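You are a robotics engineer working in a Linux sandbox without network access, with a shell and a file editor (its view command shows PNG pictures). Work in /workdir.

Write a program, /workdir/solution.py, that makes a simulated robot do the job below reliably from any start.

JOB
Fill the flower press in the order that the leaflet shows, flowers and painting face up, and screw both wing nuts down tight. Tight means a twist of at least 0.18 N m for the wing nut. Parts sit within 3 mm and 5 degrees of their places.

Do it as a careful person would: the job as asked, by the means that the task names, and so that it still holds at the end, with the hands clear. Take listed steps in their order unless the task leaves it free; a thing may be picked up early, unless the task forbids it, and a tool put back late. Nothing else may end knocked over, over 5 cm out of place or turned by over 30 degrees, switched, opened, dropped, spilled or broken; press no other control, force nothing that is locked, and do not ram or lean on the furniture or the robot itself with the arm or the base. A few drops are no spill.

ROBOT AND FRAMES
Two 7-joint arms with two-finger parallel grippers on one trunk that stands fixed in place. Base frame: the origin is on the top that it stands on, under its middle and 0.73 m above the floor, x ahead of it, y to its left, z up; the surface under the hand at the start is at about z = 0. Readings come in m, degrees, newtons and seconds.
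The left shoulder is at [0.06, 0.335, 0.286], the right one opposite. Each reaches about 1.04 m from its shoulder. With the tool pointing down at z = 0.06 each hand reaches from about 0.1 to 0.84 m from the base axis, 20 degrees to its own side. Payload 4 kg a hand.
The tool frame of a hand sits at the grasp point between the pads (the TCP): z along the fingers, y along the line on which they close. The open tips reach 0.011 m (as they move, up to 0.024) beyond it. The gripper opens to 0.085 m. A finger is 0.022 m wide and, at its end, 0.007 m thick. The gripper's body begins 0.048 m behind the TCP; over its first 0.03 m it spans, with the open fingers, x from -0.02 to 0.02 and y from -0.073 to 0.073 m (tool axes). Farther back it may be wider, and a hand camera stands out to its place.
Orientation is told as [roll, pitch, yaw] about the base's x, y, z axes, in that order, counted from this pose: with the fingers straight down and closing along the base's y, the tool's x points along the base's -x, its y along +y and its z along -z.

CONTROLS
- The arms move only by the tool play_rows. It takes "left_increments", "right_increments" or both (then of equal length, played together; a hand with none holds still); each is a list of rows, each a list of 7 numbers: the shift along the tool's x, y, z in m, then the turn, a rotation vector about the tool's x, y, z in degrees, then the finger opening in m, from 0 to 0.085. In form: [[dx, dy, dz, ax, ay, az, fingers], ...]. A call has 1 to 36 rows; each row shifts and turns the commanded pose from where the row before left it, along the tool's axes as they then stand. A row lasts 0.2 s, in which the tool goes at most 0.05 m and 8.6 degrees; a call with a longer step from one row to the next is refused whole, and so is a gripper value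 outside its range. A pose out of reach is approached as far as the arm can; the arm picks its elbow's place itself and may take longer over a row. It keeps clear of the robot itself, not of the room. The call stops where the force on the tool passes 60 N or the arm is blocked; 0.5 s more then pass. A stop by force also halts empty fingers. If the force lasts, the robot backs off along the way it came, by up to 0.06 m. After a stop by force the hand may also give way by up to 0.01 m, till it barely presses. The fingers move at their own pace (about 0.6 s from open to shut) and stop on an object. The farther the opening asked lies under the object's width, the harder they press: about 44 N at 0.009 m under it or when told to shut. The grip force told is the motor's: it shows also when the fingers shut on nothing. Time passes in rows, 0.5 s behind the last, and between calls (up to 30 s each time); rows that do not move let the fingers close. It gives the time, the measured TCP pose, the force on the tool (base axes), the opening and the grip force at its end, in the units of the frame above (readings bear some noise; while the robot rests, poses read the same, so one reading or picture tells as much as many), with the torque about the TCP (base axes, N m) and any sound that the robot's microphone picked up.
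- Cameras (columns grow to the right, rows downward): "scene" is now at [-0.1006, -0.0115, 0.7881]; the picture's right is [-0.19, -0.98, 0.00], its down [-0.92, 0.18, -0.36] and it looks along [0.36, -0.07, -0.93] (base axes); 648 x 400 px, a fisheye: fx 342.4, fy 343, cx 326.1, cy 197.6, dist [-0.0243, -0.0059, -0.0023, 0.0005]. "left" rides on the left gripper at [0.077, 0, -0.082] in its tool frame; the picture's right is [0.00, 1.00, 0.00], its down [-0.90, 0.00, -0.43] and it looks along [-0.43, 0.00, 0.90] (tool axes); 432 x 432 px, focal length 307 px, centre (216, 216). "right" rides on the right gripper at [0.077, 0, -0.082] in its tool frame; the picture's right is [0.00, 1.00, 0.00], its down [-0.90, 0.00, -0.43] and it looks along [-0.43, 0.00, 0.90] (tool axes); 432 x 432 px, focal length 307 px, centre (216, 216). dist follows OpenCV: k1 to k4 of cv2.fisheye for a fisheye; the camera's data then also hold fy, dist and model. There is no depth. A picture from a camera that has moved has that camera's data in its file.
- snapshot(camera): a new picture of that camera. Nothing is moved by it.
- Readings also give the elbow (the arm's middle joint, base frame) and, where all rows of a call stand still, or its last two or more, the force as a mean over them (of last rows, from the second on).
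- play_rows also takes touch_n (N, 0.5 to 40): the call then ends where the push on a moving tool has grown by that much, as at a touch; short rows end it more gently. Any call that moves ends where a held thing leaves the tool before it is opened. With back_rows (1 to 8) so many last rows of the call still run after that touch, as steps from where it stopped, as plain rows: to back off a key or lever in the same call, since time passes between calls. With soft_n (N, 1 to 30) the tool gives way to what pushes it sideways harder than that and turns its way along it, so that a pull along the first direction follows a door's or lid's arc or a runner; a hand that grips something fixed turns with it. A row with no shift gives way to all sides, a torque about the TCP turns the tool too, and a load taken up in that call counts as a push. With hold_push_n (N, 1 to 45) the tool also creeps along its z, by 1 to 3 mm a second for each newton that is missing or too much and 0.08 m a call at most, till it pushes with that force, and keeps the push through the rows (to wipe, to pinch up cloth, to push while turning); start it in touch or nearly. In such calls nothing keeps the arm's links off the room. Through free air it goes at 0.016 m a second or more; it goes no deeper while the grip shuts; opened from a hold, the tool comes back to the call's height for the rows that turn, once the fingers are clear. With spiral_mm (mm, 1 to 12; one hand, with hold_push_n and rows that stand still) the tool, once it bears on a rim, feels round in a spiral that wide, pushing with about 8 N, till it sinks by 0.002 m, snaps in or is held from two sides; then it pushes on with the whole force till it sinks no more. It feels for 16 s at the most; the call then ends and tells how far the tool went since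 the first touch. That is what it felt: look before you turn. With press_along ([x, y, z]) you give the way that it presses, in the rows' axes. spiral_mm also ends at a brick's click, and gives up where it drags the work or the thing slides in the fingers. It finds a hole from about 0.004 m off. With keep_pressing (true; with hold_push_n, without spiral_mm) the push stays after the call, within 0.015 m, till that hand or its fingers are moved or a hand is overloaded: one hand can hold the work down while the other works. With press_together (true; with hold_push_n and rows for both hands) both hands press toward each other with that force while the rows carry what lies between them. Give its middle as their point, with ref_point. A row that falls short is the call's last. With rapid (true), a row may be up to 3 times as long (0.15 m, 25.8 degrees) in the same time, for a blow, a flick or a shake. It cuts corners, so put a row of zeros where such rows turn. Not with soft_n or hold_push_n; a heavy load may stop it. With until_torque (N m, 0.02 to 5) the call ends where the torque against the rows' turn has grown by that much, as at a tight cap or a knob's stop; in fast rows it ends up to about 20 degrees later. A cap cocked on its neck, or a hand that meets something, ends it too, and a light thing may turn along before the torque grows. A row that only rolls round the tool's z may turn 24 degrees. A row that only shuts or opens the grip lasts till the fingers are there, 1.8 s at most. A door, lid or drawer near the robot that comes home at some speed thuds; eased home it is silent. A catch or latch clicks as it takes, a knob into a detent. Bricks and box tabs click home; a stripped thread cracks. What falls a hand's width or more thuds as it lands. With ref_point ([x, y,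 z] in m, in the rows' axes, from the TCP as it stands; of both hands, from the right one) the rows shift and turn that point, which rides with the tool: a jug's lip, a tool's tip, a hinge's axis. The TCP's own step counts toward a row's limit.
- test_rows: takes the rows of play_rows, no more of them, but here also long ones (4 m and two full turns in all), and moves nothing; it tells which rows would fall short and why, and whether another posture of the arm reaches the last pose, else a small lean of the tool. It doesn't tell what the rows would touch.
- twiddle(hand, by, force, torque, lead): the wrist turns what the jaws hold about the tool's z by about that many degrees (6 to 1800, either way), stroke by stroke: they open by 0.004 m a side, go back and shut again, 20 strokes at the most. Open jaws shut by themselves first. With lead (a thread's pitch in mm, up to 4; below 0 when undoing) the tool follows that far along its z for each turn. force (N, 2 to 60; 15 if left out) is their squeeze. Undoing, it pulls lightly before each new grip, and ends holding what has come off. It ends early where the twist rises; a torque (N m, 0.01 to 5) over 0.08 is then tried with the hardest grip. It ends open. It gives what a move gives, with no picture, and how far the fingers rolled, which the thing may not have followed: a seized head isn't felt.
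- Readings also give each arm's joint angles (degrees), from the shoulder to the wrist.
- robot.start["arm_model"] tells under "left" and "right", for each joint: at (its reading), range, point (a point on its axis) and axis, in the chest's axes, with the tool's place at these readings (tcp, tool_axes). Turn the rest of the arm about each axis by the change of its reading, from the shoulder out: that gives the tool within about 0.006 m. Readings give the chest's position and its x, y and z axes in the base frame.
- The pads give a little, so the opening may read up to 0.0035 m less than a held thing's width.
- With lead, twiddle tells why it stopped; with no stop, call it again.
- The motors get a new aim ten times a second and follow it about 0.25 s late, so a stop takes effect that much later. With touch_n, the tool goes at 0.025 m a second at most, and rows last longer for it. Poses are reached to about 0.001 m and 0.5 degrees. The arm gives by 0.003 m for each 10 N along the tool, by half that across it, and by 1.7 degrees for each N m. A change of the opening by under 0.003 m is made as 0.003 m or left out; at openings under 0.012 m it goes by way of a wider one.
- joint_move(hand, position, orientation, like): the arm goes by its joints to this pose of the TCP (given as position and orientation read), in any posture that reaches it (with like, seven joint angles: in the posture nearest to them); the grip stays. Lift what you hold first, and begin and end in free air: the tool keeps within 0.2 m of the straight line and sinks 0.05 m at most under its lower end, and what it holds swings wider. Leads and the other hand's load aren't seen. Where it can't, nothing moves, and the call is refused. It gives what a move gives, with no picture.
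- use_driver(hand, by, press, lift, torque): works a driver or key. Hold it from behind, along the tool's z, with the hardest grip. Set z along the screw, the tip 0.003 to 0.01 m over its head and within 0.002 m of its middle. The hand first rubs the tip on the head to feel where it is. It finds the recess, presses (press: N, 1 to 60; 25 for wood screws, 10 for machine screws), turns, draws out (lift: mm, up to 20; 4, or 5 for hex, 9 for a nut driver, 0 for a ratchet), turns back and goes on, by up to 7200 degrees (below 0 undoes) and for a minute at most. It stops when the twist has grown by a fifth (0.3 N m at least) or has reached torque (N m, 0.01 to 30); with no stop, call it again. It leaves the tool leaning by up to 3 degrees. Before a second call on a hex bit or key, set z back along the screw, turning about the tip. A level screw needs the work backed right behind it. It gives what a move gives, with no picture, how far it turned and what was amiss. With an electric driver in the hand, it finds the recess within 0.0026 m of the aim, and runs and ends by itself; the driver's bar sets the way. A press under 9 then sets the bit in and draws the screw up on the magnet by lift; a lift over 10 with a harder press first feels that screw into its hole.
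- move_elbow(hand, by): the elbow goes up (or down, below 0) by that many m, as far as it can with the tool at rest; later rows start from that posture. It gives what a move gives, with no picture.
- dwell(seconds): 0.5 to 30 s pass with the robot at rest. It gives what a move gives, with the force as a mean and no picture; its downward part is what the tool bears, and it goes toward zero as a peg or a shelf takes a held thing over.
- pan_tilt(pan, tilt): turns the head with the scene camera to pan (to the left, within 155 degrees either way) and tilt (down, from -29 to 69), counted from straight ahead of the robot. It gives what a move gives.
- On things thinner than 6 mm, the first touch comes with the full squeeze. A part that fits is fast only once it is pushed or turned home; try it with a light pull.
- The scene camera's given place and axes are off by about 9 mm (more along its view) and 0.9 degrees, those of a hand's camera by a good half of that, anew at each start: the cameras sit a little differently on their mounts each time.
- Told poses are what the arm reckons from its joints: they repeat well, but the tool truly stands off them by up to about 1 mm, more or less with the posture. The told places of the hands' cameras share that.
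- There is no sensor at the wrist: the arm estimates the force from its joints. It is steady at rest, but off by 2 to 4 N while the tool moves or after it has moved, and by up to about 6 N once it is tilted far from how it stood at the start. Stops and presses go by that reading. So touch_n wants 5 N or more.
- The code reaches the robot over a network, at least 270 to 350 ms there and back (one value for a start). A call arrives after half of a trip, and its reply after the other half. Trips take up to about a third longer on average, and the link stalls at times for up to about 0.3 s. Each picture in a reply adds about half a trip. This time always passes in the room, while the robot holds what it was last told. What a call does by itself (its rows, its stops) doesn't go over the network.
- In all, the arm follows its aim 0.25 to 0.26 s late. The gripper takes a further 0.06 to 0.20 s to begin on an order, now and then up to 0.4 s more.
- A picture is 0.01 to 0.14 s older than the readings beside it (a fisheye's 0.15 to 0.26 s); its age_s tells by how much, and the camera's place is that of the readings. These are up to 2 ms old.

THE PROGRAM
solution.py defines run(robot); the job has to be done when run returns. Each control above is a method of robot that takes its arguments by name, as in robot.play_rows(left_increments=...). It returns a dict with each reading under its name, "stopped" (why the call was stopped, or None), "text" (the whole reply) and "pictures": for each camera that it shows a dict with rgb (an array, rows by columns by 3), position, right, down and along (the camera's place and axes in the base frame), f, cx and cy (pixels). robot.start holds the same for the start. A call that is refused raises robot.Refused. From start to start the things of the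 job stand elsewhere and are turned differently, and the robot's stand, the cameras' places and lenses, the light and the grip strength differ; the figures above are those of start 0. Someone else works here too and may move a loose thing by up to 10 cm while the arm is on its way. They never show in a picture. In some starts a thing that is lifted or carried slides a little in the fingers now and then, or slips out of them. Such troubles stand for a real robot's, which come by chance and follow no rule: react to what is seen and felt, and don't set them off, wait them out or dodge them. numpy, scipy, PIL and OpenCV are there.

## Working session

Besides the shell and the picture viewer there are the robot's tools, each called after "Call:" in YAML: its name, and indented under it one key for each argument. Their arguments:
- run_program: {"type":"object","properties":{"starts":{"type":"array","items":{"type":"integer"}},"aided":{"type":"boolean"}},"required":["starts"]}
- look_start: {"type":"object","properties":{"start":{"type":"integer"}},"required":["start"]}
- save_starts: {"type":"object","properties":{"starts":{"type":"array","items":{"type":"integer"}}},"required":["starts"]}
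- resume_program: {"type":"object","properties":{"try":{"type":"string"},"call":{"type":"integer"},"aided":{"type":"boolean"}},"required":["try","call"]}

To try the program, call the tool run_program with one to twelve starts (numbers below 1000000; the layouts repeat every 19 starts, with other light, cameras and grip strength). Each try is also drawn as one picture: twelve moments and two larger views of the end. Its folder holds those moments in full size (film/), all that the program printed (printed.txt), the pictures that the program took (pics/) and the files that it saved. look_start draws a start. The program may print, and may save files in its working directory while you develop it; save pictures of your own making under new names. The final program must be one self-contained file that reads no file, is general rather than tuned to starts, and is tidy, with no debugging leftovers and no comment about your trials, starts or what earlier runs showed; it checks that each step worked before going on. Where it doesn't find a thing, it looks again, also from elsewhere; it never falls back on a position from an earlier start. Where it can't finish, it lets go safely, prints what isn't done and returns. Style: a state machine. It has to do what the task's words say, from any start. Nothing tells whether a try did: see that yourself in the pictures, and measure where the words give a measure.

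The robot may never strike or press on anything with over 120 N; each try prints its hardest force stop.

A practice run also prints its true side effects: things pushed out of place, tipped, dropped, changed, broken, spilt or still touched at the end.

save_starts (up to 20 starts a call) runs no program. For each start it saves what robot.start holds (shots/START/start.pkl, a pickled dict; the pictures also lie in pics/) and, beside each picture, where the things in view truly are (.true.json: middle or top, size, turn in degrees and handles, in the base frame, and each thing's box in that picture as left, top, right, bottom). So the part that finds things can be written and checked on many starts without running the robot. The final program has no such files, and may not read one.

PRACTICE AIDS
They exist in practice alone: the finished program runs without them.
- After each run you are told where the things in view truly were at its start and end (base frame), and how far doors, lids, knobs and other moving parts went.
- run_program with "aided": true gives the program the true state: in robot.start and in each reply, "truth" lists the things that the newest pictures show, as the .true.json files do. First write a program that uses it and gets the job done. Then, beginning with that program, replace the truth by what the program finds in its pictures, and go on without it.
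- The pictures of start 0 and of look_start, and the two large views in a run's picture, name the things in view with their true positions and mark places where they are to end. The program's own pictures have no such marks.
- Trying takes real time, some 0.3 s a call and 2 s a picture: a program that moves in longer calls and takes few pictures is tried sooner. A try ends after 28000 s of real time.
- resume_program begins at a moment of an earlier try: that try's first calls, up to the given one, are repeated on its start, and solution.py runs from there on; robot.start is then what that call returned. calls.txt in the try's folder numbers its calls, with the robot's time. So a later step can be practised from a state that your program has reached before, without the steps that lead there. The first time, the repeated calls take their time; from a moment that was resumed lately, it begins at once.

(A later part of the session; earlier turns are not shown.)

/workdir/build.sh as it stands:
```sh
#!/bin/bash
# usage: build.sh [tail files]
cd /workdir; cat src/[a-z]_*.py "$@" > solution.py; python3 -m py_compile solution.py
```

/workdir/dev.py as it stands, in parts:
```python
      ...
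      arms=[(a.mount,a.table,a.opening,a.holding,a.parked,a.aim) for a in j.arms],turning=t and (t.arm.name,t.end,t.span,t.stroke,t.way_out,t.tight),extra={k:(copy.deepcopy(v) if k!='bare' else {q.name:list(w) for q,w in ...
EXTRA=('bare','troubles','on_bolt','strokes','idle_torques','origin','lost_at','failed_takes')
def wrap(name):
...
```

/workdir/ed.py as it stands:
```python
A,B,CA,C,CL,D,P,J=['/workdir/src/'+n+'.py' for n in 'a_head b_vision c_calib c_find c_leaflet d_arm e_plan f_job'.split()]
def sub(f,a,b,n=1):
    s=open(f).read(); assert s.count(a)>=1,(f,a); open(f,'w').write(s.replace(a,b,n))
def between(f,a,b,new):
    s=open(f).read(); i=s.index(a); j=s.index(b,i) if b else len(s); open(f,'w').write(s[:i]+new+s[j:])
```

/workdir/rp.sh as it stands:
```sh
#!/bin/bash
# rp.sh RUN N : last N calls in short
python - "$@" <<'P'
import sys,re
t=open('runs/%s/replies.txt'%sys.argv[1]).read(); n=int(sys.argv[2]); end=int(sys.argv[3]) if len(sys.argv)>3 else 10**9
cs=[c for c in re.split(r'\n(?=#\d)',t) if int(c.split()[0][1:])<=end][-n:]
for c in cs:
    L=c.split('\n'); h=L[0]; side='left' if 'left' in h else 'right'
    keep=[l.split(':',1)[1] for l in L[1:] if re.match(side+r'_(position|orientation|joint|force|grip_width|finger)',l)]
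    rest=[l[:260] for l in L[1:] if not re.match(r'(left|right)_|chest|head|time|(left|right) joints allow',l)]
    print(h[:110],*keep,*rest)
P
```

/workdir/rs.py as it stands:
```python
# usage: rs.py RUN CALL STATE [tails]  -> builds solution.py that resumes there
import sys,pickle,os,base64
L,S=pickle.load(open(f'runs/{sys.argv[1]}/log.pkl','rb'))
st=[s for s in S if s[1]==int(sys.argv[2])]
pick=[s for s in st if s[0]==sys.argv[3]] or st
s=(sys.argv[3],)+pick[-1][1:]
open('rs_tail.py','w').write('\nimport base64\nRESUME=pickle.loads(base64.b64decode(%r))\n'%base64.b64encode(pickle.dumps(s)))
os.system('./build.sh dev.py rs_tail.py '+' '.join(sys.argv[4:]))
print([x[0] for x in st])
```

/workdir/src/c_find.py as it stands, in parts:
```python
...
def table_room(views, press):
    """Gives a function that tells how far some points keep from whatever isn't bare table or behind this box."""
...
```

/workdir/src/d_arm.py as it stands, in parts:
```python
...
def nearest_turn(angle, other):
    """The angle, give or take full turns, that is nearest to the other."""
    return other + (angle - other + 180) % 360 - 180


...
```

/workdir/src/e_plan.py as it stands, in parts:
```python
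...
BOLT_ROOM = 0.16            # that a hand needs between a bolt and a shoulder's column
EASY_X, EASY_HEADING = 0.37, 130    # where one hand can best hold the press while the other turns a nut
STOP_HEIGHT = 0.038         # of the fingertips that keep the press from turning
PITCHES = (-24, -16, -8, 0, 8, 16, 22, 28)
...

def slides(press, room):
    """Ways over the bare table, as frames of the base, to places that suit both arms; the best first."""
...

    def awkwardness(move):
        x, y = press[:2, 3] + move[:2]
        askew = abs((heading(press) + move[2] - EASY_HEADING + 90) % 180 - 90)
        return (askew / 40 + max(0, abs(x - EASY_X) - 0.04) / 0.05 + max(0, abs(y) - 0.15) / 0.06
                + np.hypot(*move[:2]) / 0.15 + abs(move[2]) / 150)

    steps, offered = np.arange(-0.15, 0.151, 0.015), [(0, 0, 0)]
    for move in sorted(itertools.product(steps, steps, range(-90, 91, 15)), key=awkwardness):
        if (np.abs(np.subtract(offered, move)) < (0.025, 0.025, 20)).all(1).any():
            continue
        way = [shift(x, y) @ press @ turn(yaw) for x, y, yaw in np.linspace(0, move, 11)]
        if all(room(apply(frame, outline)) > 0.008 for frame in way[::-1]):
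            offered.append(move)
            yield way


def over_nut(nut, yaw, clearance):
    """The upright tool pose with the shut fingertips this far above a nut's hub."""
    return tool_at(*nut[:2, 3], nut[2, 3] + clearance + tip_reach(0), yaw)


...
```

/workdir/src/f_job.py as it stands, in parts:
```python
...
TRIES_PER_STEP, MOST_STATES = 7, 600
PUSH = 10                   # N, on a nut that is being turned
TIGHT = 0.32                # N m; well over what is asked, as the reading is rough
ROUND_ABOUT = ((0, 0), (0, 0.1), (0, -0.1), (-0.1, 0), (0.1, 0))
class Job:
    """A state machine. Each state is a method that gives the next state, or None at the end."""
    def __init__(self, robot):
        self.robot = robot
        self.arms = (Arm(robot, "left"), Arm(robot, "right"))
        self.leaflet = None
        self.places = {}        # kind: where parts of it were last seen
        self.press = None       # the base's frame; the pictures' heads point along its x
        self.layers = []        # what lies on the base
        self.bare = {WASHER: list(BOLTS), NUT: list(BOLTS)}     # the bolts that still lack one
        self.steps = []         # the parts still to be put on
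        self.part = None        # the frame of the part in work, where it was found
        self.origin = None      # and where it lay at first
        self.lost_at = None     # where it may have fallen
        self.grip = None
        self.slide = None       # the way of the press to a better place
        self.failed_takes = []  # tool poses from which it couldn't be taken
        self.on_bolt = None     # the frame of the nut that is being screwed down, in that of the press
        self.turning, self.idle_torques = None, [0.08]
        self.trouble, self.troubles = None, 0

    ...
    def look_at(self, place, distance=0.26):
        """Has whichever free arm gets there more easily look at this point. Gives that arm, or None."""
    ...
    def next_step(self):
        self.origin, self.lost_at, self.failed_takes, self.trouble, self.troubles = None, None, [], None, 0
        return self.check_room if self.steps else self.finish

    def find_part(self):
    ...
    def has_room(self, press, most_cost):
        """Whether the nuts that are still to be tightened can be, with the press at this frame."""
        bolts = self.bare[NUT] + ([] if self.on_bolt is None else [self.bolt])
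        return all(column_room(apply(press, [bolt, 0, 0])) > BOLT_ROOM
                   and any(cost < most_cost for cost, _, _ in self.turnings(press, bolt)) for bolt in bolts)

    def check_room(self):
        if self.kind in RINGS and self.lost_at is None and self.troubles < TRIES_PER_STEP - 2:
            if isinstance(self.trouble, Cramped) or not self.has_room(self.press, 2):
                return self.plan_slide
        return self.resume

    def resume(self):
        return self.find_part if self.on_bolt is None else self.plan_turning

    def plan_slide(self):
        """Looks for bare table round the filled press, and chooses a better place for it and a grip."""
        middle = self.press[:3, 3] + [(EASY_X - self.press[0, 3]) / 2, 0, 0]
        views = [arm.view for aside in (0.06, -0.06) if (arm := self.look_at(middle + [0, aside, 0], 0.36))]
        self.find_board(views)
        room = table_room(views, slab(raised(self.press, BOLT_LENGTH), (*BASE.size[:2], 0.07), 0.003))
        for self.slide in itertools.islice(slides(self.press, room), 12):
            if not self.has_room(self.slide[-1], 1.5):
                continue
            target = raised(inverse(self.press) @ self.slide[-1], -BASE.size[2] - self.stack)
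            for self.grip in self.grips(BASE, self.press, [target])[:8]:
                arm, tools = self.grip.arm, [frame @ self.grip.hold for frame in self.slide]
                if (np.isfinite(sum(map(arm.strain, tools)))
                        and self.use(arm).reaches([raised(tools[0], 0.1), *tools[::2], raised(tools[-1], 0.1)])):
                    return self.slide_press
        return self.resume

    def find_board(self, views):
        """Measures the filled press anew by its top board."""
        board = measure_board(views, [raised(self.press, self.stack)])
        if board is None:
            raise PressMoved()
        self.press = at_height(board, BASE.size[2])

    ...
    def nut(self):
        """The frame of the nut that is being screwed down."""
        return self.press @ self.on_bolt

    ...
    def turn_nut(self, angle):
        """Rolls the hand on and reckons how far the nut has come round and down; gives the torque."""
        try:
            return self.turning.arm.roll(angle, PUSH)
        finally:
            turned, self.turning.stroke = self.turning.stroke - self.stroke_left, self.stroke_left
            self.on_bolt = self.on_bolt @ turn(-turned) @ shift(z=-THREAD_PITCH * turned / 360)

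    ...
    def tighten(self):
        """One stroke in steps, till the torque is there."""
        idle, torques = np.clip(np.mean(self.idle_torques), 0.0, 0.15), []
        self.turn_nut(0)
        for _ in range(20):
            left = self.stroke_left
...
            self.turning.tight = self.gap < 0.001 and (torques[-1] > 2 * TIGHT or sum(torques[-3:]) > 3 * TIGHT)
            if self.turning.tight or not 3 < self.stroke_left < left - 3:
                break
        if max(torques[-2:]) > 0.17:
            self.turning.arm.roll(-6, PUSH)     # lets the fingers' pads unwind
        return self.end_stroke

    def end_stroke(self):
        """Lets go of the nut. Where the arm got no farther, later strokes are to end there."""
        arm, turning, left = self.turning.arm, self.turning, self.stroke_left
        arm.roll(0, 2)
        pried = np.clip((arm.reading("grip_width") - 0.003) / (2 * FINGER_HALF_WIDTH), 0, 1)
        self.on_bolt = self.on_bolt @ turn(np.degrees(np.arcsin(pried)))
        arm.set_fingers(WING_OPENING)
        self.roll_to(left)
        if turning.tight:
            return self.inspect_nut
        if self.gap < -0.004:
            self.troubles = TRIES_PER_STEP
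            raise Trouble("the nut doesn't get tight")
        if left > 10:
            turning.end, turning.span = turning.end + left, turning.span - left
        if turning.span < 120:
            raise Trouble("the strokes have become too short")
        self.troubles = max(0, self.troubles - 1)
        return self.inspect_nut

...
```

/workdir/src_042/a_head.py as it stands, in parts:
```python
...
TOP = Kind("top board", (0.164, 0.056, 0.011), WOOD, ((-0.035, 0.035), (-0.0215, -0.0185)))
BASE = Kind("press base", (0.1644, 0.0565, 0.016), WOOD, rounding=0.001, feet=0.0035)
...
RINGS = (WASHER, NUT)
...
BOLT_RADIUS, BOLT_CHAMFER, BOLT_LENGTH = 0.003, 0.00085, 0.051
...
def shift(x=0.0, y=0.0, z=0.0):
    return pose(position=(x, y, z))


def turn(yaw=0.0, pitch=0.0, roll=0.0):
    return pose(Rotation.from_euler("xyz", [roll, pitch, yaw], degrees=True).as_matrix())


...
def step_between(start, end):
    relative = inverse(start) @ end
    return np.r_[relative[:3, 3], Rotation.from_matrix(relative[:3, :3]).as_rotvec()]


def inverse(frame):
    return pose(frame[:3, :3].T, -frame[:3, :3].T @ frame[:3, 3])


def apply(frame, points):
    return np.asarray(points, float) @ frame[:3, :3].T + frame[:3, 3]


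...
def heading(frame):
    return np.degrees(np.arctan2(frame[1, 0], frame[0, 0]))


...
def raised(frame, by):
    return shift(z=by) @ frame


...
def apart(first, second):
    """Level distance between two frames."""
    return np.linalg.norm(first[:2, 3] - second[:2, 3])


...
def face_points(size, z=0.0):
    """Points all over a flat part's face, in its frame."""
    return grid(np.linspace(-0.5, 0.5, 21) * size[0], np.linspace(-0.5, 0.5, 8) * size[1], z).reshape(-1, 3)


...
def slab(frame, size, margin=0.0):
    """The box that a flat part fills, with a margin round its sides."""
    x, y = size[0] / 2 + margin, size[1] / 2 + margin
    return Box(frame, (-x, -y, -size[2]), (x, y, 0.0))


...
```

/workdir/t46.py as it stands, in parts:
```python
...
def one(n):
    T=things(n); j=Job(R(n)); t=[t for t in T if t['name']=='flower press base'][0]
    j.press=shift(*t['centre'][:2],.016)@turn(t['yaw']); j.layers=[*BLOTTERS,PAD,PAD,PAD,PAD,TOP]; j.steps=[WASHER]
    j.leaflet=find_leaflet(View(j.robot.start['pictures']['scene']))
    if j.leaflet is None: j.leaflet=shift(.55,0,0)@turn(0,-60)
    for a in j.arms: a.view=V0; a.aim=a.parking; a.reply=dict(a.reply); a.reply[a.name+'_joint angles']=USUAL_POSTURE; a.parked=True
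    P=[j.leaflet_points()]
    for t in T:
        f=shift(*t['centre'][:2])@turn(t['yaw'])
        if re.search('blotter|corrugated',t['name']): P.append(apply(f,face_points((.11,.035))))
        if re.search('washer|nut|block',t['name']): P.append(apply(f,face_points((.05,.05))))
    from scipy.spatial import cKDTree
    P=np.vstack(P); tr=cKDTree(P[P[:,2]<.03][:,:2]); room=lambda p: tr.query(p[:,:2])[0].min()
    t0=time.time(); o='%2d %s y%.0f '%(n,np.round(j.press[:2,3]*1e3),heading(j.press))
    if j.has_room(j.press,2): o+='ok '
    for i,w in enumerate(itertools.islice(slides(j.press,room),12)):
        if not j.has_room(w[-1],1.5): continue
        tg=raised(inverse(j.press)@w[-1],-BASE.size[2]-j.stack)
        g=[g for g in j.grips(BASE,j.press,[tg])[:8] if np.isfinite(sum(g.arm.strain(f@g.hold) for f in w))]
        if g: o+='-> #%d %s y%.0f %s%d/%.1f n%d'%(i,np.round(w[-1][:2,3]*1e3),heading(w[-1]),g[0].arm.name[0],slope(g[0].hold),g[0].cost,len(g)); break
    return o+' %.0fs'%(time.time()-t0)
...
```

View /workdir/v/m.png

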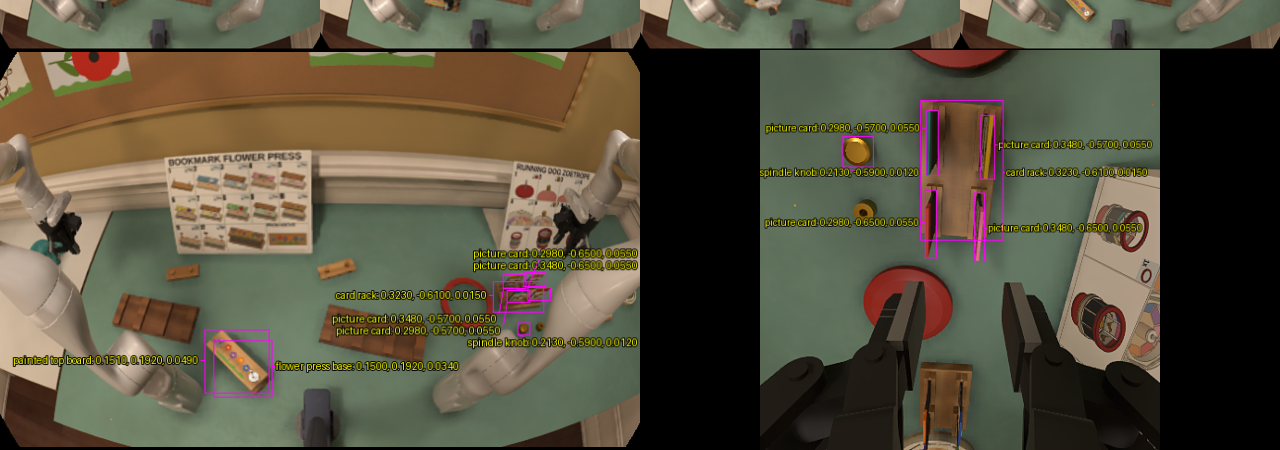

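```bash
cd /workdir; python - <<'E'
from ed import *
between(P,"def slides(press, room):","def over_nut(",'''def easy_place(press):
    """The nearest frame of the press at which one hand can well hold it while the other turns a nut."""
    x, y = np.clip(press[:2, 3], *EASY_AREA)
    return shift(x, y, press[2, 3]) @ turn(heading(press) + (EASY_HEADING - heading(press) + 90) % 180 - 90)


def slides(press, wanted, room):
    """Ways over the bare table, as frames of the base, that end at or near the wanted frame; the best first."""
    outline = np.vstack([face_points(BASE.size), face_points((0.03, BASE.size[1] + 0.036))])
    direct = np.r_[(wanted - press)[:2, 3], nearest_turn(heading(wanted) - heading(press), 0)]
    steps, offered = np.linspace(-0.09, 0.09, 13), np.zeros((1, 3))
    offsets = itertools.product(steps, steps, range(-45, 46, 15))
    for offset in sorted(offsets, key=lambda offset: np.linalg.norm(np.divide(offset, (0.05, 0.05, 30)))):
        move = direct + offset
        way = [shift(x, y) @ press @ turn(yaw) for x, y, yaw in np.linspace(0, move, 11)]
        if (not (np.abs(offered - move) < (0.02, 0.02, 14)).all(1).any()
                and all(room(apply(frame, outline)) > 0.008 for frame in way[::-1])):
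            offered = np.vstack([offered, move])
            yield way


''')
sub(P,"EASY_X, EASY_HEADING = 0.37, 130    # where one hand can best hold the press while the other turns a nut\n",
"EASY_AREA, EASY_HEADING = ((0.33, -0.15), (0.41, 0.15)), 130\n")
sub(J,"        return self.check_room if self.steps else self.finish\n","        return self.check_room\n")
between(J,"    def check_room(self):","            target = raised(inverse(self.press) @ self.slide",'''    def check_room(self):
        """Decides whether the press is to be slid: to a roomier place for its nuts, or back at the end."""
        if self.troubles >= TRIES_PER_STEP - 2 or self.lost_at is not None:
            return self.resume
        if not self.steps:
            return self.resume if self.home is None else self.plan_slide
        if self.kind in RINGS and (isinstance(self.trouble, Cramped) or not self.has_room(self.press, 2)):
            self.home = self.press if self.home is None else self.home
            return self.plan_slide
        return self.resume

    def resume(self):
        if not self.steps:
            return self.finish
        return self.find_part if self.on_bolt is None else self.plan_turning

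    def plan_slide(self):
        """Looks for bare table round the filled press, and chooses a way over it and a grip."""
        wanted = easy_place(self.press) if self.steps else self.home
        if not self.steps and apart(self.press, wanted) < 0.025 and slope_between(self.press, wanted) < 18:
            return self.resume
        middle = (self.press + wanted)[:3, 3] / 2
        views = [arm.view for aside in (0.06, -0.06) if (arm := self.look_at(middle + [0, aside, 0], 0.36))]
        self.find_board(views)
        room = table_room(views, slab(raised(self.press, BOLT_LENGTH), (*BASE.size[:2], 0.07), 0.003))
        for self.slide in itertools.islice(slides(self.press, wanted, room), 12):
            if not self.has_room(self.slide[-1], 1.5):
                continue
''')
sub(J,'''        if not self.steps and apart(self.press, wanted) < 0.025 and slope_between(self.press, wanted) < 18:
            return self.resume
''','')
sub(J,'''            return self.resume if self.home is None else self.plan_slide
''','''            off = step_between(self.press if self.home is None else self.home, self.press)
            return self.plan_slide if np.hypot(*off[:2]) > 0.025 or abs(off[5]) > np.radians(18) else self.resume
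''')
sub(J,"        self.slide = None       # the way of the press to a better place\n","        self.home = None        # where the press stood before it was slid\n        self.slide = None       # the frames that it is to be slid through\n")
E
sed -i "s/'lost_at','failed_takes')/'lost_at','failed_takes','home')/" dev.py
sed -i 's/slides(j.press,room)/slides(j.press,easy_place(j.press),room)/' t46.py; timeout 560 python t46.py; grep -n "def check_room" -A12 src/f_job.py; grep -n "check_place\|find_part" runs/042_start1/notes.txt | tail -3 | cut -c1-100
```

```text
 0 [294. -53.] y75 -> #0 [330. -53.] y130 r8/2.6 n8 9s
 1 [209. 277.] y-157 -> #0 [330. 150.] y130 r0/3.3 n8 5s
 2 [313. 170.] y-27 ok -> #0 [330. 150.] y-50 r8/2.8 n8 8s
 3 [200. 195.] y128 -> #0 [330. 150.] y130 r8/2.9 n8 5s
 4 [238. 146.] y109 -> #0 [330. 146.] y130 r8/2.8 n8 5s
 5 [196.  60.] y161 ok -> #0 [330.  60.] y130 l8/2.7 n8 5s
 6 [ 228. -224.] y-15 ok -> #0 [ 330. -150.] y-50 l8/2.9 n8 6s
 7 [238.  62.] y-108 ok -> #0 [330.  62.] y-50 l8/2.6 n8 7s
 8 [279. -13.] y10 ok -> #0 [330. -13.] y-50 r8/2.7 n8 5s
 9 [ 343. -173.] y91 ok -> #0 [ 343. -150.] y130 r8/2.6 n8 7s
10 [178. 185.] y152 -> #0 [330. 150.] y130 r8/2.9 n8 3s
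11 [312.  -3.] y-15 ok -> #0 [330.  -3.] y-50 r8/2.7 n8 6s
12 [241. -15.] y17 ok -> #0 [330. -15.] y-50 r8/2.7 n8 6s
13 [395. -15.] y155 ok -> #0 [395. -15.] y130 r8/2.7 n8 6s
14 [ 177. -181.] y170 ok -> #0 [ 330. -150.] y130 l8/2.9 n8 6s
15 [230.  19.] y139 ok -> #0 [330.  19.] y130 l8/2.7 n8 7s
16 [211. 244.] y-157 -> #0 [330. 150.] y130 r8/3.0 n8 3s
17 [301.  50.] y-76 ok -> #0 [330.  50.] y-50 l8/2.6 n8 7s
18 [264. 305.] y-131 ok -> #0 [330. 150.] y-50 r8/3.1 n5 5s
480:    def check_room(self):
481-        """Decides whether the press is to be slid: to a roomier place for its nuts, or back at the end."""
482-        if self.troubles >= TRIES_PER_STEP - 2 or self.lost_at is not None:
483-            return self.resume
484-        if not self.steps:
485-            off = step_between(self.press if self.home is None else self.home, self.press)
486-            return self.plan_slide if np.hypot(*off[:2]) > 0.025 or abs(off[5]) > np.radians(18) else self.resume
487-        if self.kind in RINGS and (isinstance(self.trouble, Cramped) or not self.has_room(self.press, 2)):
488-            self.home = self.press if self.home is None else self.home
489-            return self.plan_slide
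490-        return self.resume
491-
492-    def resume(self):
76:480 c272 find_part [78:79] 
84:538 c301 check_place [87:88] end+17/1.00 end-17/1.00 side+53/1.00 side-53/1.00
85:542 c304 find_part [88:89] 
```

```bash
cd /workdir; python - <<'E'
from ed import *
between(J,"        if self.troubles >= TRIES_PER_STEP - 2 or self.lost_at","    def resume(self):",'''        if self.troubles >= TRIES_PER_STEP - 2 or self.lost_at is not None or TOP not in self.layers:
            return self.resume
        if self.home is None:
            self.home = self.press
        if self.steps:
            in_order = not isinstance(self.trouble, Cramped) and self.has_room(self.press, 2)
        else:
            off = step_between(self.home, self.press)
            in_order = np.hypot(*off[:2]) < 0.035 and abs(off[5]) < np.radians(23)
        return self.resume if in_order else self.plan_slide

''')
sub(J,"# where the press stood before it was slid","# where the press stood when it had been filled")
between(J,"        for _ in range(20):\n            left = self.stroke_left","    def end_stroke",'''        for _ in range(24):
            left = self.stroke_left
            torques.append(self.turn_nut(min(10 if max(torques[-2:], default=1) > 0.17 else 20, left)) - idle)
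            firm = self.gap < 0.001 and (torques[-1] > 2 * TIGHT or sum(torques[-3:]) > 3 * TIGHT)
            at_end = not 3 < self.stroke_left < left - 3
            if firm or (at_end and max(torques[-2:]) > 0.17):
                # Rolled back a little, the arm's own friction changes sign, but a twist on the nut stays.
                self.turning.tight = self.turn_nut(-6) > STILL_TIGHT and firm
            if self.turning.tight or at_end:
                break
        return self.end_stroke

''')
sub(J,"TIGHT = 0.32                # N m; well over what is asked, as the reading is rough","TIGHT, STILL_TIGHT = 0.32, 0.25     # N m; well over what is asked, as the reading is rough")
E
cat > x12.py <<'E'

_np=Job.note_placed
def note_placed(self):
    r=_np(self); self.steps=[]; return r
Job.note_placed=note_placed
E
python rs.py 042_start1 301 next_step x12.py; python -c "import solution"
```

```text
['find_part']
```

Call:
resume_program:
  try: "042_start1"
  call: 301

```text
start 1: the program ran to its end; ended at 624 s after 51 calls; force stops 0; side effects: none; picture: runs/044_start1/film.png
truly, at the start (base frame, m): flower press base middle [0.209, 0.277, 0.034], turned -157.0 degrees; daisy blotter middle [0.259, 0.472, 0.018], turned 15.0 degrees; corrugated pad middle [0.241, 0.071, 0.018], turned -18.0 degrees; fern blotter middle [0.219, 0.627, 0.018], turned 15.0 degrees; corrugated pad middle [0.216, -0.005, 0.018], turned -18.0 degrees; pansy blotter middle [0.279, 0.395, 0.018], turned 15.0 degrees; corrugated pad middle [0.192, -0.081, 0.018], turned -18.0 degrees; poppy blotter middle [0.239, 0.55, 0.018], turned 15.0 degrees; corrugated pad middle [0.168, -0.157, 0.018], turned -18.0 degrees; painted top board middle [0.425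, 0.205, 0.006], turned 98.0 degrees; steel washer middle [0.451, 0.398, 0.022], turned 88.0 degrees; steel washer middle [0.44, -0.032, 0.022], turned 67.0 degrees; wing nut middle [0.454, 0.458, 0.03], turned 88.0 degrees; wing nut middle [0.417, -0.088, 0.03], turned 67.0 degrees; peg block middle [0.428, -0.06, 0.013], turned -113.0 degrees; drying rest middle [0.204, -0.043, 0.008], turned -108.0 degrees
truly, at the end (base frame, m): flower press base middle [0.33, 0.15, 0.034], turned 130.0 degrees; painted top board middle [0.33, 0.15, 0.049], turned -50.0 degrees; picture card middle [0.348, -0.6, 0.055], turned -90.0 degrees; picture card middle [0.398, -0.6, 0.055], turned -90.0 degrees; picture card middle [0.348, -0.52, 0.055], turned -90.0 degrees; picture card middle [0.398, -0.52, 0.055], turned -90.0 degrees; card rack middle [0.373, -0.56, 0.015], turned -90.0 degrees; spindle knob middle [0.263, -0.54, 0.012], turned 90.0 degrees; zoetrope foot middle [0.313, -0.75, 0.041], turned -90.0 degrees; drying rest middle [0.249, 0.511, 0.008], turned -75.0 degrees; peg block middle [0.453, 0.428, 0.013], turned -92.0 degrees; picture card middle [0.348, -0.9, 0.055], turned -90.0 degrees; rim ring middle [0.363, -0.375, 0.007], turned -90.0 degrees; picture card middle [0.398, -0.9, 0.055], turned -90.0 degrees; leaflet middle [0.634, -0.75, 0.133], turned -90.0 degrees; peg block middle [0.263, -0.925, 0.013], turned -90.0 degrees
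The press is filled and both wing nuts are tight.
```

```bash
cd /workdir; cat runs/044_start1/notes.txt | tail -40; cat x12.py; ./rp.sh 044_start1 20 2>&1 | tail -30
```

```text
540 c304 check_room [2:2] [209.6 278.4  16.4] y23.0 s0.0
546 c311 plan_slide [2:4] [210.1 279.4  16. ] y23.3 s0.0 -> [330. 150.  16.] y-50.0 s0.0 right pitch 0
571 c320 slide_press [4:6] [330.5 150.7  16. ] y-50.1 s0.0
576 c323 find_part [6:7] 
576 c324 plan [7:7] washer [440.  -31.7  23.1] y66.9 s0.0 right pitch 8 cost 0.8
581 c326 approach [7:8] [439.7 -31.6  23.2] y66.9 s0.0
589 c331 take [8:9] w 0.0229 f 18.1 hold [ 0.  -0.2 13.5] y-90.1 s7.7
596 c336 carry_ring [9:11] [329.1 150.9  16.5] y-50.1 s0.0 hold [ 0.2 -0.1 13.5] y-90.1 s7.8
599 c338 line_up [11:12] hold [ 0.2 -0.3 13.5] y-90.1 s7.4 bore24/0.88 rim27/0.89
601 c340 thread [12:13] hold [ 0.2 -0.4 13.6] y-90.1 s7.3 bore24/0.88 rim27/0.78
606 c343 lay_down [13:13] 
606 c344 check_place [13:14] rim36/1.00
606 c344 check_room [14:14] [329.1 150.9  16.5] y-50.1 s0.0
612 c350 plan_slide [14:16] [329.8 151.5  16. ] y-50.1 s0.0 -> [239.6 278.4  16. ] y8.0 s0.0 right pitch 7
624 c352 finish [16:16] 

_np=Job.note_placed
def note_placed(self):
    r=_np(self); self.steps=[]; return r
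Job.note_placed=note_placed
#324 plan test_rows {'right_increments': 24} every row is in reach
#325 approach play_rows {'right_increments': 16}  [0.3805, -0.006, 0.1142]  [0.1, 8.2, 156.8]  [-0.4, 0.9, 0.5]  0.0363  0.1  [86.9, 42.2, 57.6, 105.1, -36.2, 50.7, -38.0]
#327 take play_rows {'right_increments': 6}  [0.4404, -0.0322, 0.058]  [-0.1, 7.7, 156.8]  [0.0, 1.2, -0.7]  0.0363  0.0  [73.6, 48.4, 50.4, 103.2, -42.5, 45.1, -27.6]
#328 take play_rows {'right_increments': 6, 'touch_n': 6.0}  [0.4404, -0.0323, 0.037]  [-0.1, 7.7, 156.8]  [-0.3, 1.3, 0.2]  0.0363  0.0  [72.3, 50.2, 48.2, 103.7, -44.5, 42.6, -26.4]
#330 take play_rows {'right_increments': 2}  [0.4404, -0.0321, 0.0373]  [-0.1, 7.7, 156.8]  [-0.3, 1.4, 0.3]  0.0229  18.0  [72.3, 50.2, 48.2, 103.7, -44.5, 42.6, -26.4]
#331 take play_rows {'right_increments': 4}  [0.4396, -0.0321, 0.0456]  [-0.1, 7.7, 156.8]  [-0.7, 1.2, -1.3]  0.0229  18.1  [72.8, 49.3, 48.9, 103.7, -43.6, 43.4, -26.9]
#332 carry_ring test_rows {'right_increments': 19} every row is in reach
#333 carry_ring play_rows {'right_increments': 13}  [0.2358, 0.1339, 0.118]  [0.2, 7.9, -170.5]  [0.7, 1.3, -0.7]  0.0229  18.0  [104.2, 42.3, 49.9, 97.6, -31.9, 51.7, -34.6]
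#335 carry_ring play_rows {'right_increments': 6}  [0.217, 0.2408, 0.1173]  [-0.2, 7.6, -170.1]  [-0.2, 0.7, 0.4]  0.0229  17.4  [101.7, 52.3, 48.1, 75.1, -33.6, 63.5, -43.7]
#337 line_up play_rows {'right_increments': 6}  [0.2901, 0.1983, 0.0868]  [0.2, 7.9, -170.0]  [0.7, 0.2, 0.2]  0.0229  17.7  [94.5, 52.3, 46.5, 81.7, -35.0, 56.5, -33.5]
#339 thread play_rows {'right_increments': 3, 'touch_n': 6.0}  [0.2899, 0.1979, 0.0812]  [0.2, 7.9, -170.0]  [0.4, 1.0, -0.5]  0.0229  18.3  [94.3, 52.7, 46.1, 82.1, -35.2, 55.9, -33.4]
#341 lay_down play_rows {'right_increments': 2, 'touch_n': 6.0}  [0.29, 0.198, 0.0814]  [0.2, 7.9, -170.0]  [0.5, 1.0, -0.6]  0.0229  18.3  [94.3, 52.7, 46.1, 82.1, -35.2, 55.9, -33.4]
#342 lay_down play_rows {'right_increments': 2}  [0.29, 0.198, 0.0814]  [0.2, 7.9, -170.0]  [0.4, 1.0, -0.6]  0.0369  0.0  [94.3, 52.7, 46.1, 82.1, -35.2, 55.9, -33.4]
#343 lay_down play_rows {'right_increments': 5}  [0.2897, 0.1977, 0.1713]  [0.2, 7.9, -170.0]  [0.0, 0.6, -0.4]  0.0369  0.1  [95.6, 46.4, 50.0, 76.4, -30.4, 66.8, -36.2]
#345 plan_slide test_rows {'right_increments': 5} every row is in reach
#346 plan_slide play_rows {'right_increments': 7}  [0.1999, 0.2327, 0.2677]  [-0.2, 24.1, -149.4]  [-0.3, 0.3, -0.6]  0.0853  0.1  [118.4, 36.6, 56.7, 82.1, -16.9, 57.2, -35.2]
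#348 plan_slide test_rows {'right_increments': 4} every row is in reach
#349 plan_slide play_rows {'right_increments': 6}  [0.1983, 0.1167, 0.2675]  [0.1, 24.0, -152.9]  [0.6, 0.5, -0.1]  0.0853  0.1  [134.1, 24.5, 67.5, 103.1, -7.5, 49.4, -41.0]
#351 finish play_rows {'right_increments': 1}  [0.1983, 0.1169, 0.2675]  [0.2, 24.0, -152.9]  [0.7, 0.5, 0.0]  0.0853  0.0  [134.0, 24.5, 67.5, 103.1, -7.5, 49.5, -41.0]
#352 finish play_rows {'right_increments': 29}  [0.3317, -0.6199, 0.2606]  [-0.2, -0.1, -86.6]  [-0.3, 0.6, -0.4]  0.0853  0.1  [-3.5, 21.0, 59.5, 99.4, -18.9, 70.6, 161.2]
```

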